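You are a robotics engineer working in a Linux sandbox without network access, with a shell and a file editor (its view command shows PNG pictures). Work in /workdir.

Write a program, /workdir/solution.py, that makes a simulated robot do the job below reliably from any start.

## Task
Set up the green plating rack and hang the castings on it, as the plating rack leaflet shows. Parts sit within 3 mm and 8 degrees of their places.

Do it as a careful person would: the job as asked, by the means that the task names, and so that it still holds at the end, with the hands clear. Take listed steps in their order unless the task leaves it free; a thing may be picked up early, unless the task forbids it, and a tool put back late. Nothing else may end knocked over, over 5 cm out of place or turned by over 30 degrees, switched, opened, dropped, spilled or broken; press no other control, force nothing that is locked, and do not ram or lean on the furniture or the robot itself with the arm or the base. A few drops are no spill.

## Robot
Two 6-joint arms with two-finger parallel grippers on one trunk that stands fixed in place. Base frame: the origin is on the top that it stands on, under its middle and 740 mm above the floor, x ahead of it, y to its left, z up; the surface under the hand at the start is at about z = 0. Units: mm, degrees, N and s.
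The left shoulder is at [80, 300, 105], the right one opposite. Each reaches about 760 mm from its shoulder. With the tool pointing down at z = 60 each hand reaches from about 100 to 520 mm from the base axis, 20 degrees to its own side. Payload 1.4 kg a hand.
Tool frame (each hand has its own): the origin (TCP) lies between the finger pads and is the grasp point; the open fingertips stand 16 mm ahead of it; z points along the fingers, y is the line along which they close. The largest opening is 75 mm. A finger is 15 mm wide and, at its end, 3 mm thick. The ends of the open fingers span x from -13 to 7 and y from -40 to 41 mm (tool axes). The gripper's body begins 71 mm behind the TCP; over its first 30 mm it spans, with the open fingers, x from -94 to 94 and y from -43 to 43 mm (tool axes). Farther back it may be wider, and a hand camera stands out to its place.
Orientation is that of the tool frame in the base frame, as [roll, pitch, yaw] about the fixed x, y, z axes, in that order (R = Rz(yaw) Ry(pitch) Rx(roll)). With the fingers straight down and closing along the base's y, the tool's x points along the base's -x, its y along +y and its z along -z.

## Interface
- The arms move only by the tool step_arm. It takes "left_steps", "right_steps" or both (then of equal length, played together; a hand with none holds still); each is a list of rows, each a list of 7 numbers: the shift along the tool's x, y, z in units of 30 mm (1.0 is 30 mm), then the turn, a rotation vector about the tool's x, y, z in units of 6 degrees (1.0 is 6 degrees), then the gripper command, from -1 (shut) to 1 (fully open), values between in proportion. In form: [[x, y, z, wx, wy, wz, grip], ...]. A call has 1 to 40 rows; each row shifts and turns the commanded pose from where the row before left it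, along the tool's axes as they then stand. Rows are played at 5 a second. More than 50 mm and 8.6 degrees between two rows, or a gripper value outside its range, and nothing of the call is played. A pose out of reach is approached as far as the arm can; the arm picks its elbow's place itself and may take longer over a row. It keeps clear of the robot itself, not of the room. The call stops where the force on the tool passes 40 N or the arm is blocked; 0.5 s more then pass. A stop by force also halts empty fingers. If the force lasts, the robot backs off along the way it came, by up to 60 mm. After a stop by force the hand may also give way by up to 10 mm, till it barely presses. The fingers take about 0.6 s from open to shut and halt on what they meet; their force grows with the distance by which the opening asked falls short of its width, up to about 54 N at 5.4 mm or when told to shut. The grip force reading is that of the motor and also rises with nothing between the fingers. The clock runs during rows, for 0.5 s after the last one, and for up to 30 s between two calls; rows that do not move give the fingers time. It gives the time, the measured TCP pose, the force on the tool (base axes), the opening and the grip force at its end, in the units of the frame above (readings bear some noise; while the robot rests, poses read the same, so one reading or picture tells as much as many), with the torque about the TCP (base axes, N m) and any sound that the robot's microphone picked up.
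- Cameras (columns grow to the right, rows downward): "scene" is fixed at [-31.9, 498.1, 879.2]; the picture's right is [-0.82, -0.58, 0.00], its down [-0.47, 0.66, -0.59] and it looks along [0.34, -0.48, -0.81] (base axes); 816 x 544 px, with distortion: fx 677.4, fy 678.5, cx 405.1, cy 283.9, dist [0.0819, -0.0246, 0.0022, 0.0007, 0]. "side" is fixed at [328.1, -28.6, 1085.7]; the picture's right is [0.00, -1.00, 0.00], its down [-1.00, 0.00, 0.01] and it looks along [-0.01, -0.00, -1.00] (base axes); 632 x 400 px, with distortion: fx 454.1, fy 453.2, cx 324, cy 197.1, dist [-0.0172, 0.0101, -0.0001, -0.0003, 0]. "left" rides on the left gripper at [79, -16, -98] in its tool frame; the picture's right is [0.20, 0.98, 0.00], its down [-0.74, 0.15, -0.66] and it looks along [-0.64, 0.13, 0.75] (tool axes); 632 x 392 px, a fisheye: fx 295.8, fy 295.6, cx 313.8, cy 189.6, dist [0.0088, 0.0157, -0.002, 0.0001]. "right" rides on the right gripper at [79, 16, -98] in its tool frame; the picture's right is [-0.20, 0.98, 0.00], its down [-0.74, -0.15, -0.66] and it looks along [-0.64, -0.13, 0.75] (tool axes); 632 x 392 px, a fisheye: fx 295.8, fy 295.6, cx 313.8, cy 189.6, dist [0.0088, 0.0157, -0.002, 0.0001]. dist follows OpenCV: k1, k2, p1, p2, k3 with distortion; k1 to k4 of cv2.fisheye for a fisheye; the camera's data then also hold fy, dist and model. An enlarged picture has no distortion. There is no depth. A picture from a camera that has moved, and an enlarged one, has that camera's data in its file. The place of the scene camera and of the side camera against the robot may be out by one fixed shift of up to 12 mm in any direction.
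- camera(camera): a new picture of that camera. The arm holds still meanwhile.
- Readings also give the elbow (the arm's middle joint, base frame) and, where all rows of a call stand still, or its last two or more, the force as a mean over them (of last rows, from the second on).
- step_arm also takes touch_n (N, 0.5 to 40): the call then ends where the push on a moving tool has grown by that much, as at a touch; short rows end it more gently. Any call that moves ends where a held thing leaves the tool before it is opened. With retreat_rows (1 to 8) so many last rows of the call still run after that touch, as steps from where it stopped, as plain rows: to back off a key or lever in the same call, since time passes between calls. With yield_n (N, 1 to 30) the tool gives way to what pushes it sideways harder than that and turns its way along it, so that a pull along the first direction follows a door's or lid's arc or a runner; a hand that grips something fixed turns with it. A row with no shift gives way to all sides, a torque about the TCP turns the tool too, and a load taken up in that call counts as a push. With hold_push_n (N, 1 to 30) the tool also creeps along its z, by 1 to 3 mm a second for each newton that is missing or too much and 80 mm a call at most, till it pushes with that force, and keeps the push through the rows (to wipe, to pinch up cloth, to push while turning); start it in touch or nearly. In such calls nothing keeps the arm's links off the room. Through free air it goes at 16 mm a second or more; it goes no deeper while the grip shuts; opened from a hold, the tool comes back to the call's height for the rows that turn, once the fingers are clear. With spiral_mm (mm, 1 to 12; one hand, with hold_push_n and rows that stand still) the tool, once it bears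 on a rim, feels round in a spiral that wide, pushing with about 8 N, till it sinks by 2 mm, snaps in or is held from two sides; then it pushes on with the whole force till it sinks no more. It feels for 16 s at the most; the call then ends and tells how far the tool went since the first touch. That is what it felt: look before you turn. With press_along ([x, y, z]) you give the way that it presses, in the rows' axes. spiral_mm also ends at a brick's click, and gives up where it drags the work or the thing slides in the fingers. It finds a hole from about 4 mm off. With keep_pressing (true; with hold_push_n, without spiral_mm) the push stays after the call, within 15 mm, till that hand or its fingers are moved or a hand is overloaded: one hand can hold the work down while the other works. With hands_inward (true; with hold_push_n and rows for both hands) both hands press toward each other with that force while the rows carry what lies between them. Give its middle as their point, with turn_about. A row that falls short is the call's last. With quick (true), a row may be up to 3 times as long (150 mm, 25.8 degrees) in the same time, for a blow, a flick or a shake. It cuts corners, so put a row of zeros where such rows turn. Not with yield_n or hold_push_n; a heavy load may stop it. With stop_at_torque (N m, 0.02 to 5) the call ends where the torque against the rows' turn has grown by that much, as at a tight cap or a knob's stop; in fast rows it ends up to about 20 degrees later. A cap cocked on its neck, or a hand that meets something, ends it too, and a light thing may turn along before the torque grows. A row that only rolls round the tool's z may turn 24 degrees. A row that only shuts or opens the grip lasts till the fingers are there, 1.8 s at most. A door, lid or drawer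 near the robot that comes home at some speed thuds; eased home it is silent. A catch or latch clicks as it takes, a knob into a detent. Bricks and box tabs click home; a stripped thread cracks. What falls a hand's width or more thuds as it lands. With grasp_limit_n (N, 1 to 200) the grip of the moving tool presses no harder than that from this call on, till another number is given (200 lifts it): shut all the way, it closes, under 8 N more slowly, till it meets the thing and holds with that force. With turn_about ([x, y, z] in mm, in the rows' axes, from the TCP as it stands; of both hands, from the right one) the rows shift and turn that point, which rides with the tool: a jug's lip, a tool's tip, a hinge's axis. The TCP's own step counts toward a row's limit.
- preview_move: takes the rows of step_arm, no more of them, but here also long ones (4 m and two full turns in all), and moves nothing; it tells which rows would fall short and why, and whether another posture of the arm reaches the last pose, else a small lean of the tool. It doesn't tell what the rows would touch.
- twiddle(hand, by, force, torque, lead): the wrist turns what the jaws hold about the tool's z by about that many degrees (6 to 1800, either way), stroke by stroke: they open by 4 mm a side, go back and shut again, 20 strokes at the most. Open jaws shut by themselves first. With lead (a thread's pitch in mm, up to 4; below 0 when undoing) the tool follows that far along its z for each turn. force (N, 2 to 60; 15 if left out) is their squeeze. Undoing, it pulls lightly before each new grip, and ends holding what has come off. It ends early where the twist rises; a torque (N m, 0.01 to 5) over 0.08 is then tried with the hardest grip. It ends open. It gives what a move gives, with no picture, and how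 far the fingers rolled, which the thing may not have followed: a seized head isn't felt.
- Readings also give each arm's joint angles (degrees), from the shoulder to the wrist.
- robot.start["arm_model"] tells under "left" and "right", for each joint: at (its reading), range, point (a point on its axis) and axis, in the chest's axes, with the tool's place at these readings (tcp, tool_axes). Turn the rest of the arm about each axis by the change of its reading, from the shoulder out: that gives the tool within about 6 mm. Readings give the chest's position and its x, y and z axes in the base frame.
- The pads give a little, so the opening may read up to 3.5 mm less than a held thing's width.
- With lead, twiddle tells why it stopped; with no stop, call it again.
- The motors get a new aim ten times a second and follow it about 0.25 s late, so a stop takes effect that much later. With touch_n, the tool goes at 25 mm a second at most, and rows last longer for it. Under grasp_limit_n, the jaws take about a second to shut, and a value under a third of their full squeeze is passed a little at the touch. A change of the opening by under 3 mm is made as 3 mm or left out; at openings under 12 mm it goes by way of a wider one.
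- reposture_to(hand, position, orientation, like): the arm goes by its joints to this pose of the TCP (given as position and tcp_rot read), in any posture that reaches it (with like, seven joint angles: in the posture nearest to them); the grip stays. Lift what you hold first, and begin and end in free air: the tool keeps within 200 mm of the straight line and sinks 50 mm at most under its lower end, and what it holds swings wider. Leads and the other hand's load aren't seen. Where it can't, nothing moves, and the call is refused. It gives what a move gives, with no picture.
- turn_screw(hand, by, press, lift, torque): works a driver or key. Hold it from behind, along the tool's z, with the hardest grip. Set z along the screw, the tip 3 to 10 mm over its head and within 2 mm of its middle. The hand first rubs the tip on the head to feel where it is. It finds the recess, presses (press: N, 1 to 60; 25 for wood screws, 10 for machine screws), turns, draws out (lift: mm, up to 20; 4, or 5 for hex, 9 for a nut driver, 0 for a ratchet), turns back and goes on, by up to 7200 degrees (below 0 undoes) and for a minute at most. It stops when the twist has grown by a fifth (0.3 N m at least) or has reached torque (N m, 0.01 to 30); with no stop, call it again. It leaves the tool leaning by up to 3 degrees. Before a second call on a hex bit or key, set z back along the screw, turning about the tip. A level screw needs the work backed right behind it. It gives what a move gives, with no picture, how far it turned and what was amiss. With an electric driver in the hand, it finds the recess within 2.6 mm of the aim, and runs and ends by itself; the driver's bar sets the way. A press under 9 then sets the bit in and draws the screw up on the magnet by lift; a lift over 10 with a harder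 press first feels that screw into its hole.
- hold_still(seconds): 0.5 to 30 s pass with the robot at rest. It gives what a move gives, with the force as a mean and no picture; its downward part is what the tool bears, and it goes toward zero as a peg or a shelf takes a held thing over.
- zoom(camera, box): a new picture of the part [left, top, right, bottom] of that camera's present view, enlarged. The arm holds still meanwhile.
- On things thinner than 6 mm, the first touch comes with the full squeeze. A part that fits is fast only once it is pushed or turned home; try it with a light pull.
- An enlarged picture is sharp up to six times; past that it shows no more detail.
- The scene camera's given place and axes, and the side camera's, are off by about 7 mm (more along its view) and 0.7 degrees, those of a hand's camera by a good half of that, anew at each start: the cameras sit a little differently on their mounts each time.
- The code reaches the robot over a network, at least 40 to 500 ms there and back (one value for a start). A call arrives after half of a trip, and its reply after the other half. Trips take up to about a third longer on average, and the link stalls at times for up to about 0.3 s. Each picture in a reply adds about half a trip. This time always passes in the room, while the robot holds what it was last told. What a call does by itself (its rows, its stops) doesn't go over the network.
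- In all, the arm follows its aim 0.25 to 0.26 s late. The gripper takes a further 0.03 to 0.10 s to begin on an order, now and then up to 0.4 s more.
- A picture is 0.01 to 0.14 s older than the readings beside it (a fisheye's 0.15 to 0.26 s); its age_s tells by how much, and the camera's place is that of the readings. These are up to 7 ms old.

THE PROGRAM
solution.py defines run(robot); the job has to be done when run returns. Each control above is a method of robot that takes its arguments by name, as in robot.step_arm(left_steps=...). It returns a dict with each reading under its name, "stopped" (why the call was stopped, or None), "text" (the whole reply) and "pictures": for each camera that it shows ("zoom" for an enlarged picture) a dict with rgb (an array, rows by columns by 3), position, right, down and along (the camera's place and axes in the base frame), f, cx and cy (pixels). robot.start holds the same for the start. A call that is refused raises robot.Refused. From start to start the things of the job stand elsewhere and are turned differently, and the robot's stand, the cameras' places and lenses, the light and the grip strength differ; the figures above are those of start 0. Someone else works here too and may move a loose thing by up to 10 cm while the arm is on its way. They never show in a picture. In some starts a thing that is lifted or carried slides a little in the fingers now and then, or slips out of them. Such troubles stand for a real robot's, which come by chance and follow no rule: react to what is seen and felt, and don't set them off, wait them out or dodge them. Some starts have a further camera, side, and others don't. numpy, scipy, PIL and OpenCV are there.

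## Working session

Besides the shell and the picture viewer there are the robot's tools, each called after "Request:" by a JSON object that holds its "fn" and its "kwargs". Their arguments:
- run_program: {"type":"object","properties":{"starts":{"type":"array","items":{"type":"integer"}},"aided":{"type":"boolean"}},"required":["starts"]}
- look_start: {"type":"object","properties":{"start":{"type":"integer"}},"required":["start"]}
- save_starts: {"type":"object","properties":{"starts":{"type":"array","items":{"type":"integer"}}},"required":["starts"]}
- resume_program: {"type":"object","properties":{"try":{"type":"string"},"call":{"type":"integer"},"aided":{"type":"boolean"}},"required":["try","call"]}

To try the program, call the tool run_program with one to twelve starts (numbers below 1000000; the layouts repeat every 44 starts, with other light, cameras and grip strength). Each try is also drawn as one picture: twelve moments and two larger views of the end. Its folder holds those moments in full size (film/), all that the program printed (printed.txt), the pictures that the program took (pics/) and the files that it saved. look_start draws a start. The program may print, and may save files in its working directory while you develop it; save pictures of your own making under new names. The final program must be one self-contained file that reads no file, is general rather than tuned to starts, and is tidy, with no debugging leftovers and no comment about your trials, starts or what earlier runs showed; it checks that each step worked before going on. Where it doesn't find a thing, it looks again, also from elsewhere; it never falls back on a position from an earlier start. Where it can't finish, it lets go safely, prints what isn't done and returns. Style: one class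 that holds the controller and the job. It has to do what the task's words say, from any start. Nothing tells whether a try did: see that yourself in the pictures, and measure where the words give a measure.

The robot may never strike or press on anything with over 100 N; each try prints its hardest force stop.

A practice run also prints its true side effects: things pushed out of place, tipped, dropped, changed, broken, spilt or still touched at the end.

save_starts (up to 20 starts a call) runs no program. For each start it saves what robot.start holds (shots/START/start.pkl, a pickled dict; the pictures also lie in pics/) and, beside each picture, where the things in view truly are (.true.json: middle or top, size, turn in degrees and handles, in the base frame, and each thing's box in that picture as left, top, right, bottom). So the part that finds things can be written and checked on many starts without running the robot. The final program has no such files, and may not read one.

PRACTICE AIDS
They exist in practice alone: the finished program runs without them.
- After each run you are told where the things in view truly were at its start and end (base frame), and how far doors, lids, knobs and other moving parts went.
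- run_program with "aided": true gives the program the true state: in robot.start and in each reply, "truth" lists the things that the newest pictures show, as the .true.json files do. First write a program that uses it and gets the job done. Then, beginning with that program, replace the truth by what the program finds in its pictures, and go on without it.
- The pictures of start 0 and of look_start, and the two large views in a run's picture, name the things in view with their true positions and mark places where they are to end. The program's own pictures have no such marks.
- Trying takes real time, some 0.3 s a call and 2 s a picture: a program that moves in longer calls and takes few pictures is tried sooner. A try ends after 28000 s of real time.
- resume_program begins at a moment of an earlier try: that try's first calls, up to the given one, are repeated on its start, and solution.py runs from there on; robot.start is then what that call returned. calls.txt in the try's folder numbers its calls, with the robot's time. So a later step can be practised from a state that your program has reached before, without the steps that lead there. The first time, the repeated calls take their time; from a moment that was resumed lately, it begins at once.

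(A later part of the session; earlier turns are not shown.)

```bash
cd /workdir && sed -n 1805,2345p old/final_076.py
```

```text
    def raise_arm(self, arm):
        self.get_in_step(arm)
        self.sight_fingers(arm)
        self.drive(arm, [arm.q + [0, -22, 0, 0, 0, 0], PARKED - [0, 0, 15, 0, 0, 0], PARKED])

    def get_ready(self):
        """Finds the rack, and calibrates the arms and the cameras on it."""
        for name in self.fixed:
            self.overview(name)
        self.map_walls()
        self.find_rack()
        self.things = [self.rack]
        for arm in self.arms:
            self.calibrate_arm(arm)
        self.map_clutter()
        self.uncover(self.rack.pose)
        for name in self.fixed:
            if view := self.gauged_view(name):
                self.fixed[name] = view.pose

    # ------------------------------------------------------------ planning

    def way_in(self, kind, tool, on_rack):
        """The tool's poses, from far to near, by which it comes to `tool`."""
        if on_rack:
            high, camera = THREADING.get(kind), apply(tool, [88, 0, -108])
            far = np.clip(norm(abs(camera) - [80, 300, 105]) - 95, 21, 42)  # close to a shoulder it comes from above
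            shifts = [(-8, 0, 33), (0, 0, 26)]
            if high:
                shifts = [(-far, 0, high + 68 - 1.5 * far), (-21, 0, high), (-2, 0, high)]
            shifts = np.array(shifts) @ self.rack.pose[:3, :3].T
        else:
            shifts = np.outer([45, 25, 9], unit(UP - tool[:3, 1] * tool[2, 1]))
        return [frame(*shift) @ tool for shift in shifts] + [tool]

    def best_reach(self, arm, kind, pose, grasp, on_rack, ignored=None):
        """The best tool pose for a grasp on a part at `pose`, with its cost; None if there is no room or reach."""
        others = self.robot_balls([])
        offsets = self.errors[arm.part][:6]
        tools = pose @ LIKENESSES[kind] @ grasp.pose
        q = angles_for(arm.side, tools) - offsets
        costs = 5 * abs(np.arcsin(np.clip(tools[:, 2, 1], -1, 1))) + norm(q[:, 4:] / [70, 120], axis=1)
        costs += max(0, -arm.side * pose[1, 3] - 100) / 60
        costs[(leeway(q) < .5) | (tools[:, 2, 2] > .1)] = np.inf
        best, least = None, -1.5 - self.daring * (not on_rack)
        for tool, cost in sorted(zip(tools, costs), key=lambda pair: pair[1]):
            if cost >= (best.cost if best else np.inf):
                break
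            poses = self.way_in(kind, tool, on_rack)[::-1] + [tool @ frame(z=-BACK_OFF)] * on_rack
            path = angles_for(arm.side, np.array(poses))
            path += self.solve(arm, tool) - path[0]
            spare, room, doubtful = leeway(path).min(), 2.5, False
            if spare < 1:
                continue
            stops = path[[0, 2, -1] if on_rack else [0, -1]]
            cramped = arm.body_room - min(self.body_gap(arm, angles) for angles in stops)
            cost += max(0, 9 - spare) / 3 + max(0, 65 - path[0, 2]) / 8
            cost += max(0, cramped + 20) / 8 + max(0, cramped - 12) / 2
            if cramped > 25 or best and cost >= best.cost:
                continue
            for at, angles in zip(poses, path):
                balls = self.body_balls(arm, angles, at, grasp.width + SPARE_OPENING[on_rack])
                room = self.gap(balls, others, [ignored], room)
                doubtful |= self.clutter_gap(balls, True) < 0
                if room < least and (on_rack or room < least - 5.5
                                     or self.gap(balls * [1, 1, 1, .8], others, [ignored], 0.) < least):
                    break
            else:
                if on_rack and kind in RADIUS:  # it may sit deeper in the fingers than planned
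                    deeper = frame(*self.rack.pose[:3, :3] @ [3, 0, 5]) @ tool
                    cost += 2 - 2 * gap_to(SHAPES['frame'], self.rack.pose,
                                           self.body_balls(arm, path[0], deeper, grasp.width + 4), 1.)
                cost += (2.5 - room) / 2 + 4 * doubtful
                cost += TIGHT * (room < 0 or spare < 3 or cramped > 0) + TIGHT * (room < -1.5)
                if not best or cost < best.cost:
                    best = Bag(tool=tool, cost=cost)
        return best

    def best_turn(self, seat, yaw):
        """The best arm and grasp for turning a hook that stands in its socket by `yaw` off its heading."""
        options = []
        for arm, grasp in itertools.product(self.arms, TURNING_GRASPS):
            reaches = list(itertools.takewhile(bool, (
                self.best_reach(arm, 'hook', self.rack.pose @ seat.pose @ frame(rz=angle), grasp, True, seat.thing)
                for angle in (yaw, yaw / 2, 0))))
            if len(reaches) == 3:
                options.append(Bag(arm=arm, grasp=grasp, cost=grasp.cost + max(reach.cost for reach in reaches)))
        return cheapest(options)

    def best_seating(self, arm, seat, grasp):
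        """How a part held so goes into its seat.  A hook may go in askew if it can be turned afterwards."""
        for yaw in sorted(range(-120, 121, 10), key=abs) if seat.kind == 'hook' else [0]:
            reach = self.best_reach(arm, seat.kind, self.rack.pose @ seat.aim @ frame(rz=yaw), grasp, True, arm.held)
            if reach and (yaw == 0 or self.best_turn(seat, yaw)):
                reach.cost += abs(yaw) / 30 + 2 * (yaw != 0)
                return reach
        return None

    def best_release(self, arm, thing, pose, grasp):
        """How a part held so is set down at a pose on the table."""
        reach = self.best_reach(arm, thing.kind, released_at(thing.kind, pose, grasp), grasp, False, thing)
        return reach and Bag(**vars(reach), pose=pose)

    def free_places(self, thing):
        """Poses on the bare table at which a part could be set down, or a casting fall over, nearest first."""
        points, others = SHAPES[thing.kind].balls[:, :3], np.vstack([MAST, FEET])
        points = np.vstack([points, RADIUS.get(thing.kind, 0) * CORNERS * [1.5, .5, 0]])
        rests = resting(thing.kind)
        rests = rests[:1] if thing.kind in RADIUS and abs(thing.pose[2, 0]) < .7 else rests[:2]
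        spots = np.mgrid[170:490:45., -400:410:40.].reshape(2, -1).T
        for spot in sorted(spots, key=lambda spot: norm(spot - thing.pose[:2, 3])):
            for rest, yaw in itertools.product(rests, range(0, 360, 30)):
                pose = frame(*spot, rz=yaw) @ rest
                around = np.c_[apply(pose, points)[:, :2], np.full((len(points), 2), 20)]
                if self.open_table[map_cells(around)].all() and self.gap(around, others, [thing], 0.) >= 0:
                    yield pose

    def tries_with(self, arm, grasp, pose):
        """The cost of having tried before to take a part that lies here, above all by the same spot and grasp."""
        here = [tried for tried in self.tries if norm(tried.at - pose[:3, 3]) < 15]
        alike = [tried for tried in here if norm(apply(tried.grasp.pose - grasp.pose, 13 * UP)) < 6]
        return 2 * len(here) + 1.5 * len(alike) ** 2 + sum(4 for x in alike if x.arm is arm and x.grasp is grasp)

    def plan(self, seat):
        """Which part to take for a seat, with which arm and grasp, and where to set it down first if need be."""
        kind = seat.kind
        finals = [(arm, grasp, reach.cost) for arm, grasp in itertools.product(self.arms, GRASPS[kind])
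                  if (reach := self.best_seating(arm, seat, grasp))]

        def picks(thing, pose, choices):
            return [Bag(arm=arm, grasp=grasp, thing=thing, via=None,
                        cost=cost + grasp.cost + reach.cost + pose[0, 3] / 100 + self.tries_with(arm, grasp, pose))
                    for arm, grasp, cost in choices if (reach := self.best_reach(arm, kind, pose, grasp, False, thing))]

        options = [pick for thing in self.loose(kind) for pick in picks(thing, thing.pose, finals)]
        if not finals or any(pick.cost < TIGHT for pick in options):
            return cheapest(options)
        for thing in self.loose(kind):
            shifts = itertools.product(self.arms, SHIFTING_GRASPS[kind], [0])
            firsts = sorted(picks(thing, thing.pose, shifts), key=lambda pick: pick.cost)[:16]
            found = 0
            for pose in self.free_places(thing) if firsts else ():
                releases = ((pick, self.best_release(pick.arm, thing, pose, righted(pick.grasp))) for pick in firsts)
                first, down = next(filter(all, releases), (None, None))
                if first:
                    second = cheapest(picks(thing, pose, finals))
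                    onward = second.cost if second else 4 * TIGHT - min(150, norm((pose - thing.pose)[:3, 3])) / 20
                    options.append(Bag(**{**vars(first), 'via': pose, 'cost': (first.cost + down.cost) / 2 + onward}))
                    found += (onward < TIGHT) + bool(second) / 2
                if found > 15:
                    break
            if any(pick.cost < .7 * TIGHT for pick in options):
                break
        return cheapest(options)

    # ------------------------------------------------------------ taking and placing

    def sight_part(self, arm, thing, near, first):
        """Measures a part anew, around the point `near`, with a hand's camera; tells whether it is still there."""
        shape, is_bar, doubt = CLOSE_UPS[thing.kind], thing.kind == 'bar', 4. if first else 1.5
        points = apply(thing.pose, shape.balls[:, :3])
        view = self.look_at(arm.name, points[norm(points - near, axis=1) < 75], (5 + 4 * doubt) * (1 + is_bar), 3)
        hidden = self.masked_for(view, thing)
        turns = {'bar': [.4, .4, doubt / 2], 'hook': [1, 1, 2 * doubt]}.get(thing.kind, [.2] * 3)
        around = [frame(*shift) @ thing.pose for shift in itertools.product((-2.5 * doubt, 0, 2.5 * doubt), repeat=3)]
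        searches = [([thing.pose], [doubt, doubt, doubt / 2, *turns]), (around, [1.25 * doubt] * 3 + [1, 1, 2 * doubt])]
        if first and not is_bar:
            searches.append(([thing.pose, *propped(thing.pose)], [6, 6, 4, 9, 9, 9]))
        if first and thing.kind in ('ring', 'medium hoop'):  # one that has rolled away may lean on something
            searches.append(([frame(*pose[:3, 3], rz=yaw) @ frame(ry=lean) for pose in around[1::6]
                              for yaw in range(0, 180, 20) for lean in (-15, 15)], [6, 6, 4, 8, 8, 8]))
        margin = .3 if shape.colour in ('copper', 'gold') else .12
        found = likeliest((best_fit(view, shape, *search, hidden) for search in searches), shape.colour, margin)
        score, tumbled = found.score if found else 0., None
        if first and is_bar and score <= (.62 if thing.pose[2, 2] > .9 else .8):
            tumbled = tumbled_bar(view, thing.pose, hidden)
        elif first and thing.kind in RADIUS:
            tumbled = toppled_casting(view, thing.kind, thing.pose, hidden, score)
        found = tumbled or found
        if not found or abs((found.pose - thing.pose)[:3, 3]).max() > doubt * (2 + 4 * found.score):
            return False
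        if first and is_bar:
            found.pose = by_prong_tips(view, found.pose, hidden)
            if not bar_ends_show(view, found.pose, hidden) or prong_tips_show(view, found.pose, hidden) < -.7:
                return False
        if first and shape.colour == 'silver' and found.count < .27 * outline_length(view, shape, found.pose):
            return False
        in_hand = inv(self.tool_pose(arm)) @ found.pose
        if first and not tumbled and norm(twist(inv(thing.pose) @ found.pose)[3:]) < 18:
            self.correct_arm(arm, apply(found.pose @ inv(thing.pose), near), near)
        thing.pose = self.tool_pose(arm) @ in_hand
        return True

    @staticmethod
    def holds_well(arm):
        return -3.5 < arm.opening - arm.width < 2

    def sight_held(self, arm, view=None, margin=.12):
        """Measures how the part lies between the fingers, unless the rack hides it; it may have tipped there."""
        kind, tool = arm.held.kind, self.tool_pose(arm)
        if not self.holds_well(arm):
            raise Setback(f'the {arm.name} hand has lost the {kind}')
        points = apply(arm.hold, SHAPES[kind].balls[:, :3])
        at_rack, view = bool(view), view or self.look_at(arm.name, apply(tool, points[points[:, 0] > -45]), 10, 3)
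        self.carry_along()
        hidden = self.masked_for(view, arm.held)
        if len(outline(view, CLOSE_UPS[kind], arm.held.pose, hidden)[0]) < 25 and at_rack:
            return Bag(pose=arm.held.pose, cov=spread([1.5] * 6))

        def tipped(tip, turns):
            guess = frame(z=12, ry=tip) @ frame(z=-12) @ arm.hold
            cov = spread([2.5, .5, 2.5, *turns], inv(guess) @ frame(z=12))
            return fit(view, CLOSE_UPS[kind], tool @ guess, cov, hidden)

        askew = 3 if kind in RADIUS or arm.width > 15 else .5
        ways = [(0, [.15] * 3)] * (kind in RADIUS)
        ways += [(tip, [askew, 5, askew]) for tip in sorted(range(-75, 76, 15), key=abs)]
        found = likeliest(itertools.starmap(tipped, ways), SHAPES[kind].colour, margin)
        if not found:
            raise Setback(f'the {kind} has shifted in the {arm.name} hand')
        arm.hold = inv(tool) @ found.pose
        self.carry_along()
        return found

    def watch(self, arm, thing, tool):
        """Stands the idle arm where its camera will see from the side a part that `arm` brings to the rack."""
        idle, goal, shape = self.other(arm), self.solve(arm, tool), SHAPES[thing.kind]
        if arm.held:
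            thing.pose = tool @ arm.hold
        middle = thing.pose[:3, 3]
        busy_ray = unit(middle - (tool @ arm.mount)[:3, 3])
        others = self.room_for(arm, tool)

        def promise(q):
            camera = self.tool_pose(idle, q) @ idle.mount
            seen = apply(inv(camera), middle)
            framed = seen[2] > 0 and (abs(seen[:2] / seen[2] - [0, -.2]) < [.6, .25]).all()
            return framed * norm(np.cross(busy_ray, unit(middle - camera[:3, 3])))

        def merit(q):
            posed = self.tool_pose(idle, q)
            balls = self.body_balls(idle, q, posed, idle.opening)
            if balls[:, 2].min() < 95 or self.gap(balls, others, [thing], 20., True) < 20:
                return -1.
            view = Bag(name=idle.name, rgb=np.zeros((200, 200)), f=500., centre=np.zeros(2), pose=posed @ idle.mount)
            view.centre = 100 - project(view, middle)
            view.hidden = self.robot_mask(view, [(idle, q, posed), (arm, goal, tool)])
            shown, whole = (len(outline(view, shape, thing.pose, hidden)[0])
                            for hidden in (self.masked_for(view, thing), 0 * view.hidden))
            return promise(q) * shown / max(1, whole)

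        best, best_merit = idle.q, merit(idle.q) if promise(idle.q) else 0.
        if best_merit < .18:
            aside = PARKED + [self.idle_swing(idle, self.rack.pose) + 12 * idle.side, 0, 0, 0, 0, 0]
            low, high = aside - [35, 3, 25, 35, 35, 100], aside + [35, 45, 25, 3, 35, 100]
            postures = (q for q in np.random.default_rng(0).uniform(low, high, (3000, 6)) if promise(q) > .5)
< truncated lines 257-275 >
...(arm, view, .12 * (thing.kind not in RADIUS))
        else:
            ways = [[1.5] * 3 + [.15] * 3] * (thing.kind in RADIUS)
            ways += [[far] * 3 + SEAT_PLAY[thing.kind] for far in (1.5, 5)]
            found = likeliest((fit(view, shape, thing.pose, spread(way), self.masked_for(view, thing)) for way in ways),
                              shape.colour)
        if not found:
            return False
        if thing.kind in RADIUS and not free:  # it may have tipped on its prong, so its size tells little
            ray = unit((found.pose - view.pose)[:3, 3])
            found.pose = frame(*ray * (ray @ (expected - found.pose)[:3, 3])) @ found.pose
        if side_view:
            side_view.pose = self.rack.pose @ side_pose
            side_view.hidden = self.robot_mask(side_view)
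            found = self.refit(side_view, shape, thing, found, view)
        thing.on_rack = inv(self.rack.pose) @ found.pose
        if arm.held:
            arm.hold = inv(self.tool_pose(arm)) @ found.pose
        self.carry_along()
        return True

    def refit(self, view, shape, thing, found, first_view):
        """Improves a fit, chiefly along the line of sight of the view that it came from."""
        camera = apply(inv(found.pose), first_view.pose[:3, 3])
        spot = np.array([0, 60 * np.sign(camera[1]) * (thing.kind == 'bar'), 0])
        ray = unit(spot - camera)
        turns = [.15] * 3 if thing.kind in RADIUS else [.4 * play for play in SEAT_PLAY[thing.kind]]
        cov = found.cov + spread([.35] * 3 + turns, frame(*spot))
        cov[:3, :3] += 3 ** 2 * np.outer(ray, ray)
        better = fit(view, shape, found.pose, cov, self.masked_for(view, thing), (7, 5, 4, 3, 3))
        return better if better.score > GOOD_SCORE[shape.colour] else found

    def pick(self, arm, thing, grasp, reach=None):
        """Closes a hand on a part, looking at it twice on the way, unless it lies too differently for this grasp."""
        on_rack = thing.seat is not None or thing is self.fallen
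        reach = reach or self.best_reach(arm, thing.kind, thing.pose, grasp, on_rack, thing)
        if not reach:
            raise Setback(f'no room to take the {thing.kind}')
        self.make_way(arm, reach.tool)
        self.get_in_step(arm, afresh=True)
        grip = inv(thing.pose) @ reach.tool

        def way():
            if on_rack and thing.kind == 'bar':
                return [thing.pose @ grip @ frame(z=-back) for back in STRAIGHT_IN]
            return self.way_in(thing.kind, thing.pose @ grip, on_rack)

        self.travel(arm, self.solve(arm, way()[0]), grasp.width + SPARE_OPENING[on_rack])
        arm.way_out = [self.tool_pose(arm)]
        for first, part in ((True, slice(1, -1)), (False, slice(-1, None))):
            if on_rack:
                self.sight_rack(arm)
            elif not self.sight_part(arm, thing, reach.tool[:3, 3], first):
                self.empty_places.append(thing.pose[:3, 3])
                self.forget(thing)
                raise Setback(f'the {thing.kind} is not where it was')
            elif norm(twist(inv(reach.tool) @ thing.pose @ grip)[3:]) > 18:
                self.back_out(arm)
                return
            self.glide(arm, way()[part], 7.)
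        target = thing.pose @ grip
        if (self.tool_pose(arm) - target)[2, 3] > 5 and not on_rack:  # a finger may stand on an edge beside the part
            self.set_grip(arm, grasp.width + 4)
            self.glide(arm, [target], 5., free=False)
        if norm((self.tool_pose(arm) - target)[:3, 3]) > 6:
            self.in_doubt = True
            raise Setback(f'something is in the way to the {thing.kind}')
        self.settle(arm, target, target @ frame(z=12), [1.2, 1.8, 1.2, 2.5, 3, 2.5])
        hold = inv(self.tool_pose(arm)) @ thing.pose
        arm.held, arm.width = thing, grasp.width
        arm.hold = arm.first_hold = grasp.righting @ frame(*(hold - inv(grip))[:3] @ grip[:, 3] * [1, 0, 1]) @ inv(grip)
        self.set_grip(arm, 0)
        if not self.holds_well(arm):
            raise Setback(f'the fingers missed the {thing.kind}')

    def lift(self, arm):
        """Brings the part that a hand has just closed on clear of the table, or out of its seat."""
        tool, seat = self.tool_pose(arm), arm.held.seat
        if seat:
            arm.held.seat = seat.thing = None
            arm.way_out = self.way_in(seat.kind, tool, True)[-2::-1]
            self.back_out(arm)
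        else:
            heights = [height for height in (20, 45) if leeway(self.solve(arm, frame(z=height) @ tool)) > 0]
            self.glide(arm, [frame(z=max(heights, default=10)) @ tool], 10., free=False)
            arm.way_out = []
        if arm.held.kind not in RADIUS or not self.holds_well(arm):
            self.sight_held(arm)

    def let_go(self, arm):
        self.carry_along()
        thing, arm.held = arm.held, None
        thing.on_rack = inv(self.rack.pose) @ thing.pose
        self.set_grip(arm, arm.width + SPARE_OPENING[bool(thing.seat)])
        arm.way_out = [self.tool_pose(arm) @ frame(z=-BACK_OFF)]
        if thing.seat and thing.kind in RADIUS:  # it rolls to the middle of its prong, and the fingers follow it there
            aside = np.clip((inv(self.rack.pose) @ thing.pose - thing.seat.pose)[1, 3], -4, 4)
            follow = frame(*self.rack.pose[:3, :3] @ [-1.5, .6 - aside, 0]) @ self.tool_pose(arm)
            arm.way_out = [follow @ frame(z=-back) for back in (1.5, BACK_OFF)]
        self.back_out(arm)

    def back_out(self, arm):
        """Leaves the way it came.  A held part is first raised on the spot, so that it catches on nothing."""
        poses, arm.way_out = [pose for pose in arm.way_out if leeway(self.solve(arm, pose)) > 0], []
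        if poses and arm.held:
            tool = self.tool_pose(arm)
            raised = frame(z=max(0, (poses.pop(0) - tool)[2, 3])) @ tool
            self.glide(arm, [raised], 5., free=False)
            self.settle(arm, raised, frame(*raised[:3, 3]), [4, 3, 2.5, 5, 5, 5], False)
        if poses:
            self.glide(arm, poses, 10., free=False)

    def touch_down(self, arm, target):
        """Lowers the tool through `target` until it stays behind its command; gives how high above it that is."""
        for height in (2, -3, -8, -13):
            self.glide(arm, [frame(z=height) @ target], 3., free=False)
            reached = self.tool_pose(arm)[2, 3] - target[2, 3]
            if reached > height + 3:
                break
        return reached

    def set_down(self, arm, places):
        """Sets the held part on the table, at the handiest of these places; one that has tipped is swung down."""
        thing, places = arm.held, list(places)
        swung = [inv(grasp.pose) for grasp in GRASPS[thing.kind] if thing.kind in RADIUS]
        for hold in (arm.hold, arm.first_hold, *swung):
            grasp = Bag(pose=inv(hold), width=arm.width)
            reaches = (self.best_release(arm, thing, pose, grasp) for pose in places)
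            if reach := cheapest(itertools.islice(filter(None, reaches), 15)):
                break
        else:
            raise Setback(f'no room to set the {thing.kind} down')
        target, tip = reach.tool, twist(arm.hold @ inv(hold)) * (thing.kind not in RADIUS)
        lowest = min(SHAPES[thing.kind].balls[:, :3], key=lambda point: apply(target @ arm.hold, point)[2])
        ends = [apply(target @ frame(*share * tip) @ hold, lowest) for share in np.linspace(1, 0, 6)]
        swing = [frame(*ends[-1] - end) @ target for end in ends if ends[-1][2] - end[2] > 10] + [frame(z=10) @ target]
        place = map_cells(apply(target @ hold, SHAPES[thing.kind].balls[:, :3]))
        self.open_table[place] = False  # after a setback another place is chosen
        self.make_way(arm, target)
        self.travel(arm, self.solve(arm, frame(z=25 / len(swing)) @ swing[0]))
        arm.way_out = [frame(z=35) @ target]
        self.glide(arm, swing, free=False)
        self.settle(arm, swing[-1], frame(*(swing[-1] @ hold)[:3, 3]), [5, 5, 8, 1.5, 1.5, 5], False)
        if self.touch_down(arm, target) > 12:
            raise Setback(f'something is in the way of the {thing.kind}')
        self.open_table[place] = True
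        self.drive(arm, [arm.q + self.errors[arm.part][12:18] * arm.play], 3., free=False)  # eases the pressure
        self.in_doubt |= hold is not arm.hold
        arm.hold = hold
        self.let_go(arm)
        thing.pose = frame(*(thing.pose - target @ hold)[:2, 3]) @ reach.pose
        self.set_aside.append((thing.kind, thing.pose))

    def bring(self, arm, place, tolerance=None, about=np.eye(4), look=False, pace=6., free=True):
        """Brings the held part to a pose in the rack's frame, looking anew if asked; tells whether it got there."""
        self.glide(arm, [self.rack.pose @ place @ inv(arm.hold)], pace, free)
        if norm(self.held_miss(arm, place, inv(arm.hold))[:3]) > 7:
            return False
        hold = arm.hold
        if look:
            self.sight_at_rack(arm, arm.held, free)
        if not tolerance:
            return True
        if norm(twist(inv(hold) @ arm.hold)[3:]) > 12:  # too much to make up for so near to the rack
            arm.hold = hold
            return False
        point = self.rack.pose @ frame(*(place @ about)[:3, 3])
        self.settle(arm, self.rack.pose @ place @ inv(arm.hold), point, tolerance, free)
        return (abs(self.held_miss(arm, place, about)) < np.add(tolerance, 1.3)).all()

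    def held_miss(self, arm, place, about=np.eye(4)):
        """How far the held part's point `about` is from where it would be at `place`, in the rack's axes."""
        point = self.rack.pose @ frame(*(place @ about)[:3, 3])
        return twist(inv(point) @ self.tool_pose(arm) @ arm.hold @ inv(self.rack.pose @ place) @ point)

    def lay_bar(self, arm, place):
        """Dips the bar's near end into its pocket, slides it to the pocket's end wall, and lowers the far end."""
        end = np.sign(inv(arm.hold)[1, 3])
        corner = frame(0, end * 115.5, -9)

        def tilted(along, up, tilt):
            return place @ corner @ frame(0, end * along, up, rx=-end * tilt) @ inv(corner)

        return (self.bring(arm, tilted(-5.5, 23, 3), look=True)
                and self.bring(arm, tilted(-5.5, 18.5, 3), [.6, 2, 1.8, .8, 2, .5], corner)
                and self.bring(arm, tilted(-5, 9, 3), [.8, 3, 2.5, .8, 2, .4], frame(y=-end * 60), free=False)
                and self.bring(arm, tilted(2, 8, 3), pace=3., free=False)
                and self.bring(arm, tilted(1.5, 0, 0), pace=3., look=True, free=False)
                and abs(self.held_miss(arm, place)[2:4]) @ [1, 2] < 9)

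    def hang_casting(self, arm, place):
        """Threads the casting over the prong's lip and lowers it on to the prong."""
        high = THREADING[arm.held.kind]
        if not (self.bring(arm, frame(-21, 0, high) @ place, [4, 1.8, 1.8, 4, 3, 3])
                and self.bring(arm, frame(-2, 0, high) @ place, [2, 2, 3, 4, 2.5, 2], look=True)):
            return False
        self.bring(arm, frame(-.3, .5, 5) @ place, [.6, 1.2, 2, 4, 2.5, 2], look=True, pace=3., free=False)
        if self.held_miss(arm, place)[0] > -5:
            self.bring(arm, frame(-.3, .5, 1.3) @ place, [1, 1.5, 1.3, 4, 2.5, 2], pace=3., free=False)
        return (abs(self.held_miss(arm, place)[:3]) < [5, 4, 4]).all()

    def dip_hook(self, arm, place):
        """Puts the end of the hook's stem into the socket; if it lands on the rim, it is rubbed round there."""
        tip, dipped = frame(z=-24), frame(z=9) @ place
        if not self.bring(arm, frame(z=20.5) @ place, [.5, .5, 2, 1, 1, 3], tip, look=True):
            return False
        self.bring(arm, dipped, pace=3., free=False)
        for shift in RUBBING:
            if self.held_miss(arm, dipped)[2] < 3.5:
                return self.bring(arm, dipped, [1.5, 1.5, 3, 1.5, 1.5, 3], tip, pace=3., free=False)
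            self.bring(arm, frame(*shift) @ dipped, pace=3., free=False)
        return False

    def plant_hook(self, arm, place):
        """Lowers the hook's stem into the socket, aiming anew whenever it stays on the rim."""
        return (self.bring(arm, frame(z=26) @ place, [1, 1, 3, 1, 1, 3], frame(z=-24), look=True)
                and any(self.dip_hook(arm, place) for _ in range(3))
                and self.bring(arm, frame(z=-1) @ place, pace=3., look=True, free=False)
                and (abs(self.held_miss(arm, place)) < [3, 3, 6, 7, 7, 15]).all())

    def seat_part(self, arm, seat):
        """Carries the held part to its seat, puts it in and lets go."""
        thing = arm.held
        put = {'bar': self.lay_bar, 'hook': self.plant_hook}.get(seat.kind, self.hang_casting)
        for _ in range(5):
            reach = self.best_seating(arm, seat, Bag(pose=inv(arm.hold), width=arm.width))
            if not reach:
                break
            place = inv(self.rack.pose) @ reach.tool @ arm.hold
            way = self.way_in(seat.kind, reach.tool, True)
            self.make_way(arm, reach.tool)
            self.travel(arm, self.solve(arm, way[0]))
            self.watch(arm, thing, way[-2])
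            hold = arm.hold
            seen = self.attempt(self.sight_held, arm, self.sight_rack(arm))
            if not seen or abs(twist(inv(hold) @ arm.hold)).max() > 7:
                arm.hold = hold  # the leaflet behind the rack can mislead, so look again over the table
                self.park(arm)
                self.sight_held(arm)
                continue
            target = self.rack.pose @ place @ inv(arm.hold)
            if abs(twist(inv(reach.tool) @ target)).max() > 7:
                continue
            arm.way_out = self.way_in(seat.kind, target, True)[-2::-1]
            if put(arm, place):
                thing.seat, seat.thing, thing.on_rack = seat, thing, place
                self.let_go(arm)
                return
            self.back_out(arm)
        raise Setback(f'the {seat.kind} does not go into its seat')

    def seat_miss(self, seat):
        """How far, in mm and in degrees, a seat's part was last seen from its place."""
        off = inv(seat.pose) @ seat.thing.on_rack
        angle = np.degrees(np.arccos(min(1, abs(off[0, 0])))) if seat.kind in RADIUS else norm(twist(off)[3:])
        return norm(off[:3, 3]), angle

    def inspect(self, arm, seat):
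        """Checks that a part has stayed in its seat: with the hands' cameras, or else with the fixed ones."""
        if not self.sight_at_rack(arm, seat.thing):
            self.review()
        elif seat.kind in RADIUS:
            seat.thing.on_rack = seat.pose

    def remeasure(self, thing, views):
        """The pose of a part on the rack that suits all these views best.  A casting may be anywhere on its prong."""
        shape, masks = SHAPES[thing.kind], [self.masked_for(view, thing) for view in views]
```

```bash
cd /workdir && cat > t12.py <<'EOF'
NOSIDE=False;MAXBAD=12
def main(j):
    for n in j.fixed: j.overview(n)
    for a in j.arms: j.attempt(j.raise_arm,a)
    j.get_ready()
    j.complete(j.seats[:3])
EOF
sed -n 2560,2680p old/final_076.py; ./mk.sh t12.py
```

```text
    def is_done(self, seat, limits=(2.2, 5.5)):
        return bool(seat.thing) and (np.array(self.seat_miss(seat)) < limits).all()

    def bears_castings(self, seat):
        return any(other.thing and other.base is seat for other in self.seats if other.kind in RADIUS)

    def needs_work(self, seat):
        blocked = seat.base and not seat.base.thing or self.bears_castings(seat)
        return not self.is_done(seat) and not blocked and seat.attempts < ATTEMPTS

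    def fetch(self, seat):
        """Takes up a part for a seat, or moves one to where it can be taken up the right way."""
        if self.bar_lost and seat.kind == 'bar':
            self.survey()
            if self.fallen:
                self.salvage()
                return
        elif self.in_doubt and seat.attempts > 1 and self.missing(seat.kind):
            self.review()
        if seat.thing:  # a lost part has ended in the seat
            return
        self.daring = 2 * min(3, seat.attempts // 3)
        plan = not self.in_doubt and self.plan(seat)
        if not plan:
            self.survey()
            while not (plan := self.plan(seat)) and self.daring < 6:
                self.daring += 2
        if not plan:
            seat.attempts += 3
            self.bar_lost = seat.kind == 'bar'
            self.review()
            raise Setback(f'no {seat.kind} can be taken')
        self.tries.append(Bag(kind=seat.kind, arm=plan.arm, grasp=plan.grasp, at=plan.thing.pose[:3, 3]))
        self.pick(plan.arm, plan.thing, plan.grasp)
        if plan.arm.held:
            self.lift(plan.arm)
            if plan.via is not None:
                self.set_down(plan.arm, [plan.via])

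    def work_on(self, seat):
        if any(arm.held for arm in self.arms):
            raise Setback('a hand is not free')
        if seat.thing:
            {'bar': self.take_out, 'hook': self.turn_hook}.get(seat.kind, self.shift_casting)(seat)
        else:
            self.fetch(seat)
        for arm in self.arms:
            if arm.held:
                self.seat_part(arm, seat)
                self.inspect(arm, seat)

    def free_hand(self, arm):
        """Brings a hand clear and empty."""
        if arm.held and arm.held.seat:
            self.let_go(arm)
        if arm.held and not self.holds_well(arm):
            self.forget(arm.held)
            arm.held = None
            self.set_grip(arm, arm.width + SPARE_OPENING[True])
        self.back_out(arm)
        if arm.held:
            self.set_down(arm, self.free_places(arm.held))

    def unload(self, arm):
        """Lets go of a part that cannot be carried to a free place, as low as there is room to go."""
        others, tool = self.robot_balls([self.other(arm)]), self.tool_pose(arm)
        path = list(itertools.takewhile(lambda q: leeway(q) > 0 and self.gaps_at(arm, q, others, False).min() > 0,
                                        (self.solve(arm, frame(z=-down) @ tool) for down in range(5, 400, 5))))
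        if path:
            self.drive(arm, path, 10., free=False)
        self.let_go(arm)

    def attempt(self, step, *arguments, tries=1):
        """Runs a step, again after a setback if there are tries left, and tells whether it came through."""
        for _ in range(tries):
            try:
                step(*arguments)
                return True
            except (Setback, self.robot.Refused, *FAILED_MEASURES) as setback:
                print(setback)
        return False

    def complete(self, seats):
        """Works on these seats, and checks them, till none needs any more."""
        while any(self.needs_work(seat) for seat in seats):
            for seat in seats:
                while self.needs_work(seat):
                    seat.attempts += 1
                    if not self.attempt(self.work_on, seat):
                        self.recover()
                        if seat.thing:
                            break
            self.attempt(self.review, tries=2)

    def recover(self):
        self.in_doubt = True
        for arm in self.arms:
            if not self.attempt(self.free_hand, arm, tries=4) and arm.held:
                self.attempt(self.unload, arm)

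    def run(self):
        for name in self.fixed:
            self.attempt(self.overview, name)
        for arm in self.arms:
            self.attempt(self.raise_arm, arm)
        if self.attempt(self.get_ready, tries=3):
            for step in range(len(PARTS)):
                self.complete([seat for seat in self.seats if seat.kind in PARTS[:step + 1]])
            self.uncover(self.rack.pose)
        for seat in self.seats:
            if not self.is_done(seat, (3, 8)):
                fault = 'not quite in its place' if seat.thing else 'missing from the rack'
                print(f'not done: a {seat.kind} is {fault}')


def run(robot):
    PlatingRackJob(robot).run()
2813 solution.py
```

Request:
{"fn": "run_program", "kwargs": {"starts": [577,585], "aided": true}}

```text
start 577: the program ran to its end; ended at 606 s after 279 calls; force stops 0; side effects: none; picture: runs/078_start577/film.png
truly, at the start (base frame, mm): plating rack frame middle [367.0, 85.0, 108.0], turned -92.0 degrees; pronged bar middle [393.0, 256.0, 9.0], turned -175.0 degrees; pronged bar middle [263.0, 324.0, 9.0], turned 2.0 degrees; pronged bar middle [450.0, 404.0, 9.0], turned 174.0 degrees; cast ring middle [239.0, -228.0, 12.0], turned -157.0 degrees; cast ring middle [461.0, -271.0, 12.0], turned 84.0 degrees; cast ring middle [429.0, -308.0, 12.0], turned -90.0 degrees; cast ring middle [291.0, -256.0, 12.0], turned -158.0 degrees; cast medium hoop middle [301.0, -145.0, 20.0], turned -91.0 degrees; cast medium hoop middle [341.0, -146.0, 20.0], turned -91.0 degrees; cast medium hoop middle [381.0, -147.0, 20.0], turned -91.0 degrees; cast medium hoop middle [421.0, -148.0, 20.0], turned -91.0 degrees; cast large hoop middle [302.0, -89.0, 23.0], turned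 -91.0 degrees; cast large hoop middle [342.0, -90.0, 23.0], turned -91.0 degrees; cast large hoop middle [382.0, -91.0, 23.0], turned -91.0 degrees; cast large hoop middle [422.0, -92.0, 23.0], turned -91.0 degrees
truly, at the end (base frame, mm): plating rack frame middle [367.0, 85.0, 108.0], turned -92.0 degrees; pronged bar middle [385.0, 86.0, 171.0], turned -92.0 degrees; pronged bar middle [341.0, 87.0, 121.0], turned -92.0 degrees; pronged bar middle [296.0, 88.0, 71.0], turned -92.0 degrees; cast ring middle [239.0, -228.0, 12.0], turned -157.0 degrees; cast ring middle [461.0, -271.0, 12.0], turned 84.0 degrees; cast ring middle [429.0, -308.0, 12.0], turned -90.0 degrees; cast ring middle [291.0, -256.0, 12.0], turned -158.0 degrees; cast medium hoop middle [301.0, -145.0, 20.0], turned -91.0 degrees; cast medium hoop middle [341.0, -146.0, 20.0], turned -91.0 degrees; cast medium hoop middle [381.0, -147.0, 20.0], turned -91.0 degrees; cast medium hoop middle [421.0, -148.0, 20.0], turned -91.0 degrees; cast large hoop middle [302.0, -89.0, 23.0], turned -91.0 degrees; cast large hoop middle [342.0, -90.0, 23.0], turned -91.0 degrees; cast large hoop middle [382.0, -91.0, 23.0], turned -91.0 degrees; cast large hoop middle [422.0, -92.0, 23.0], turned -91.0 degrees
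b0.7/1 b0.4/1 b1.1/1 r- r- r- r- m- m- m- m- l- l- l- l- h- h-

start 585: the program ran to its end; ended at 397 s after 193 calls; force stops 0; side effects: none; picture: runs/078_start585/film.png
truly, at the start (base frame, mm): plating rack frame middle [390.0, 40.0, 108.0], turned -90.0 degrees; pronged bar middle [381.0, 210.0, 9.0], turned -4.0 degrees; pronged bar middle [309.0, 270.0, 9.0], turned -1.0 degrees; pronged bar middle [311.0, 342.0, 9.0], turned 9.0 degrees; cast ring middle [379.0, -356.0, 12.0], turned 168.0 degrees; cast ring middle [278.0, 57.0, 12.0], turned -22.0 degrees; cast ring middle [96.0, 10.0, 12.0], turned -81.0 degrees; cast ring middle [303.0, -248.0, 12.0], turned 55.0 degrees; cast medium hoop middle [340.0, -197.0, 20.0], turned -93.0 degrees; cast medium hoop middle [380.0, -199.0, 20.0], turned -93.0 degrees; cast medium hoop middle [420.0, -201.0, 20.0], turned -93.0 degrees; cast medium hoop middle [460.0, -203.0, 20.0], turned -93.0 degrees; cast large hoop middle [342.0, -141.0, 23.0], turned -93.0 degrees; cast large hoop middle [382.0, -143.0, 23.0], turned -93.0 degrees; cast large hoop middle [422.0, -145.0, 23.0], turned -93.0 degrees; cast large hoop middle [462.0, -147.0, 23.0], turned -93.0 degrees
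truly, at the end (base frame, mm): plating rack frame middle [390.0, 40.0, 108.0], turned -90.0 degrees; pronged bar middle [319.0, 41.0, 71.0], turned -90.0 degrees; pronged bar middle [364.0, 39.0, 121.0], turned -90.0 degrees; pronged bar middle [409.0, 39.0, 171.0], turned -90.0 degrees; cast ring middle [379.0, -356.0, 12.0], turned 168.0 degrees; cast ring middle [278.0, 57.0, 12.0], turned -22.0 degrees; cast ring middle [96.0, 10.0, 12.0], turned -81.0 degrees; cast ring middle [303.0, -248.0, 12.0], turned 55.0 degrees; cast medium hoop middle [340.0, -197.0, 20.0], turned -93.0 degrees; cast medium hoop middle [380.0, -199.0, 20.0], turned -93.0 degrees; cast medium hoop middle [420.0, -201.0, 20.0], turned -93.0 degrees; cast medium hoop middle [460.0, -203.0, 20.0], turned -93.0 degrees; cast large hoop middle [342.0, -141.0, 23.0], turned -93.0 degrees; cast large hoop middle [382.0, -143.0, 23.0], turned -93.0 degrees; cast large hoop middle [422.0, -145.0, 23.0], turned -93.0 degrees; cast large hoop middle [462.0, -147.0, 23.0], turned -93.0 degrees
b0.6/1 b0.8/1 b0.1/2 r- r- r- r- m- m- m- m- l- l- l- l- h- h-
```

```bash
cd /workdir && cat > probe.py <<'EOF'
def run(robot):
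    s = robot.start
    print('\n'.join(l for l in s['text'].split('\n') if not l.startswith(('chest','left_moment','right_moment','right_grip','right_force','right_elbow','right_tcp'))))
    try:
        r = robot.reposture_to(hand='left', position=list(s['left_position']), orientation=list(s['left_tcp_rot']), like=list(s['left_joint angles']))
        print('REPOSTURE ok')
    except robot.Refused as e:
        print('REFUSED', e)
EOF
cp probe.py solution.py; grep -n "text\|PRINT\|plan\|->\|travel\|set_down\|seat_part" runs/078_start577/log.txt | grep -v settle | tail -32 | cut -c1-220
```

```text
267:[151 339s/263] plan bar
268:[151 339s/263]   -> left [167. -82.   9.] grasp [ -0.  47.  13. 120. 120. -15.] via False 6.5
270:[152 340s/263] travel left
279:[161 357s/274] seat_part left bar
280:[161 357s/274] travel left
310:[178 391s/304] plan bar
311:[178 391s/304]   -> left [388. 257.   9.] grasp [   0.   31.   14.  127. -127.    0.] via (array([ 305., -320.,    3.]), 90) 46.6
313:[179 393s/305] travel left
322:[188 413s/317] set_down left
323:[188 413s/317] travel left
324:[188 413s/317] !! travel out of reach of the left arm
325:[188 413s/317] !! set_down out of reach of the left arm
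326:[188 413s/317] PRINT out of reach of the left arm 
328:[188 413s/317] set_down left
329:[188 413s/317] travel left
334:[195 432s/329] travel left
335:[196 440s/333] travel right
367:[210 447s/347] travel left
374:[217 459s/356] plan bar
375:[217 459s/357]   -> left [213. 244.   9.] grasp [   0.    5.   12.  116. -116.   21.] via (array([260., 360.,   9.]), 60) 18.5
377:[218 463s/358] travel left
386:[226 478s/367] set_down left
387:[226 478s/367] travel left
391:[234 508s/388] plan bar
392:[234 508s/388]   -> left [260. 359.   9.] grasp [ -0.  51.  12. 108. 108. -33.] via False 13.4
394:[235 509s/389] travel left
403:[244 530s/401] seat_part left bar
404:[244 530s/401] travel left
405:[245 538s/407] travel right
426:[259 566s/435] travel left
457:[274 587s/457] travel left
458:[276 600s/463] travel right
```

Request:
{"fn": "resume_program", "kwargs": {"try": "076_start577", "call": 164}}

```text
start 577: the program ran to its end; ended at 381 s after 1 calls; force stops 0; side effects: rack bar is still touched; picture: runs/079_start577/film.png
truly, at the start (base frame, mm): plating rack frame middle [367.0, 85.0, 108.0], turned -92.0 degrees; pronged bar middle [393.0, 256.0, 9.0], turned -175.0 degrees; pronged bar middle [263.0, 324.0, 9.0], turned 2.0 degrees; pronged bar middle [450.0, 404.0, 9.0], turned 174.0 degrees; cast ring middle [239.0, -228.0, 12.0], turned -157.0 degrees; cast ring middle [461.0, -271.0, 12.0], turned 84.0 degrees; cast ring middle [429.0, -308.0, 12.0], turned -90.0 degrees; cast ring middle [291.0, -256.0, 12.0], turned -158.0 degrees; cast medium hoop middle [301.0, -145.0, 20.0], turned -91.0 degrees; cast medium hoop middle [341.0, -146.0, 20.0], turned -91.0 degrees; cast medium hoop middle [381.0, -147.0, 20.0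], turned -91.0 degrees; cast medium hoop middle [421.0, -148.0, 20.0], turned -91.0 degrees; cast large hoop middle [302.0, -89.0, 23.0], turned -91.0 degrees; cast large hoop middle [342.0, -90.0, 23.0], turned -91.0 degrees; cast large hoop middle [382.0, -91.0, 23.0], turned -91.0 degrees; cast large hoop middle [422.0, -92.0, 23.0], turned -91.0 degrees
truly, at the end (base frame, mm): plating rack frame middle [367.0, 85.0, 108.0], turned -92.0 degrees; pronged bar middle [307.0, -292.0, 189.0], turned 8.0 degrees; pronged bar middle [341.0, 87.0, 121.0], turned -92.0 degrees; pronged bar middle [296.0, 88.0, 71.0], turned -92.0 degrees; cast ring middle [239.0, -228.0, 12.0], turned -157.0 degrees; cast ring middle [461.0, -271.0, 12.0], turned 84.0 degrees; cast ring middle [429.0, -308.0, 12.0], turned -90.0 degrees; cast ring middle [291.0, -256.0, 12.0], turned -158.0 degrees; cast medium hoop middle [301.0, -145.0, 20.0], turned -91.0 degrees; cast medium hoop middle [341.0, -146.0, 20.0], turned -91.0 degrees; cast medium hoop middle [381.0, -147.0, 20.0], turned -91.0 degrees; cast medium hoop middle [421.0, -148.0, 20.0], turned -91.0 degrees; cast large hoop middle [302.0, -89.0, 23.0], turned -91.0 degrees; cast large hoop middle [342.0, -90.0, 23.0], turned -91.0 degrees; cast large hoop middle [382.0, -91.0, 23.0], turned -91.0 degrees; cast large hoop middle [422.0, -92.0, 23.0], turned -91.0 degrees
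t: 380.6
left_position: [262.5, -293.1, 219.3]
left_tcp_rot: [135.4, -8.0, 7.2]
left_force: [2.5, 17.4, 9.4]
left_gripper_width: 5.3
left_grip_force: 53.4
left_joint angles: [75.2, 49.1, 0.0, 30.1, 55.6, 90.3, -101.0]
left_elbow: [116.2, 88.0, 278.1]
left hand out of reach, approached as far as the arm can: row 30 (row 30: the arm would meet the other arm; short by 10.0 mm and 0.0 degrees)
right_position: [205.2, -347.8, 177.1]
right_joint angles: [-6.4, -24.8, 0.0, 111.5, 83.0, 99.9, -3.7]
left joints allow a turn about the tool's z of: [10.0, 0.0]
REFUSED it found no way there; nothing moved
```

```bash
cd /workdir && cp old/final_076.py solution.py; grep -l "fell short" runs/0[5-7]*/printed.txt | tr '\n' ' '; echo; grep -h "text step_arm" runs/0[5-7]*/log.txt | grep -i "short" | sed 's/.*row [0-9]*: //' | cut -c1-60 | sed 's/short by.*//' | sort | uniq -c; grep -n "get_in_step\|in_step" src/p*.py | cut -c1-170; grep -n "self.gaps(\|gaps_at(" src/p*.py | cut -c1-170; awk '{printf "%s:%s:%s ", $1,int($2),substr($4,1,2)}' runs/076_start585/calls.txt | tr ' ' '\n' | grep -B1 -A1 ":re" | tr '\n' ' ' | cut -c1-600
```

```text
runs/058_start532/printed.txt runs/066_start563/printed.txt runs/076_start577/printed.txt runs/076_start585/printed.txt 
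      1 the arm can't take that pose from this posture; 
      2 the arm would meet the robot's body; 
src/p3.py:248:                   held=None, hold=None, first_hold=None, width=0., in_step=False, way_out=[], came_by=[],
src/p3.py:315:                arm.in_step, self.busy = False, None
src/p3.py:324:        self.get_in_step(arm)
src/p3.py:378:        self.get_in_step(arm)
src/p3.py:382:    def get_in_step(self, arm, afresh=False):
src/p3.py:384:        if arm.in_step and not afresh:
src/p3.py:393:            if arm.in_step:
src/p3.py:396:        arm.aim, arm.in_step, arm.lag = aim, True, np.r_[arm.lag[:-3], 0, 0, 0]
src/p4.py:520:        self.get_in_step(arm)
src/p5.py:294:        self.get_in_step(arm, afresh=True)
src/p3.py:445:        return self.gaps(*arguments, **options).min()
src/p3.py:447:    def gaps_at(self, arm, q, others, cautious):
src/p3.py:454:        return np.r_[self.gaps(balls, others, [arm.held], 16., cautious),
src/p3.py:461:        end_gaps = [self.gaps_at(arm, q, others, cautious) for q in ends]
src/p3.py:476:            return (self.gaps_at(arm, q, others, cautious) >= needed).all()
src/p3.py:523:        goal = max(postures, key=lambda q: self.gaps_at(arm, q, others, True).min())
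src/p3.py:556:        if self.busy is not arm or self.gaps_at(idle, idle.q, others, False).min() < 15:
src/p5.py:632:        return self.gaps(balls, MAST, [self.fallen] if len(load) else [], enough)
src/p5.py:803:        path = list(itertools.takewhile(lambda q: leeway(q) > 0 and self.gaps_at(arm, q, others, False).min() > 0,
2:0:zo 3:1:re 4:1:zo 5:5:st 6:6:re 7:6:zo -- 59:112:st 60:113:re 61:123:st -- 86:171:zo 87:173:re 88:179:st -- 105:225:st 106:225:re 107:231:st -- 115:244:st 116:245:re 117:246:st -- 122:263:st 123:265:re 124:273:st -- 145:315:zo 146:316:re 147:325:st -- 173:369:zo 174:371:re 175:377:st -- 211:455:zo 212:457:re 213:466:st -- 229:497:st 230:498:re 231:504:st -- 263:573:zo 264:575:re 265:584:st -- 290:643:st 291:643:re 292:647:st -- 313:684:zo 314:692:re 315:698:st -- 329:730:st 330:731:re 331:737:st -- 351:771:zo 352:776:re 353:783:st -- 367:815:st 368:817:re 369:822:st -- 394:869:zo 395:873:re
```

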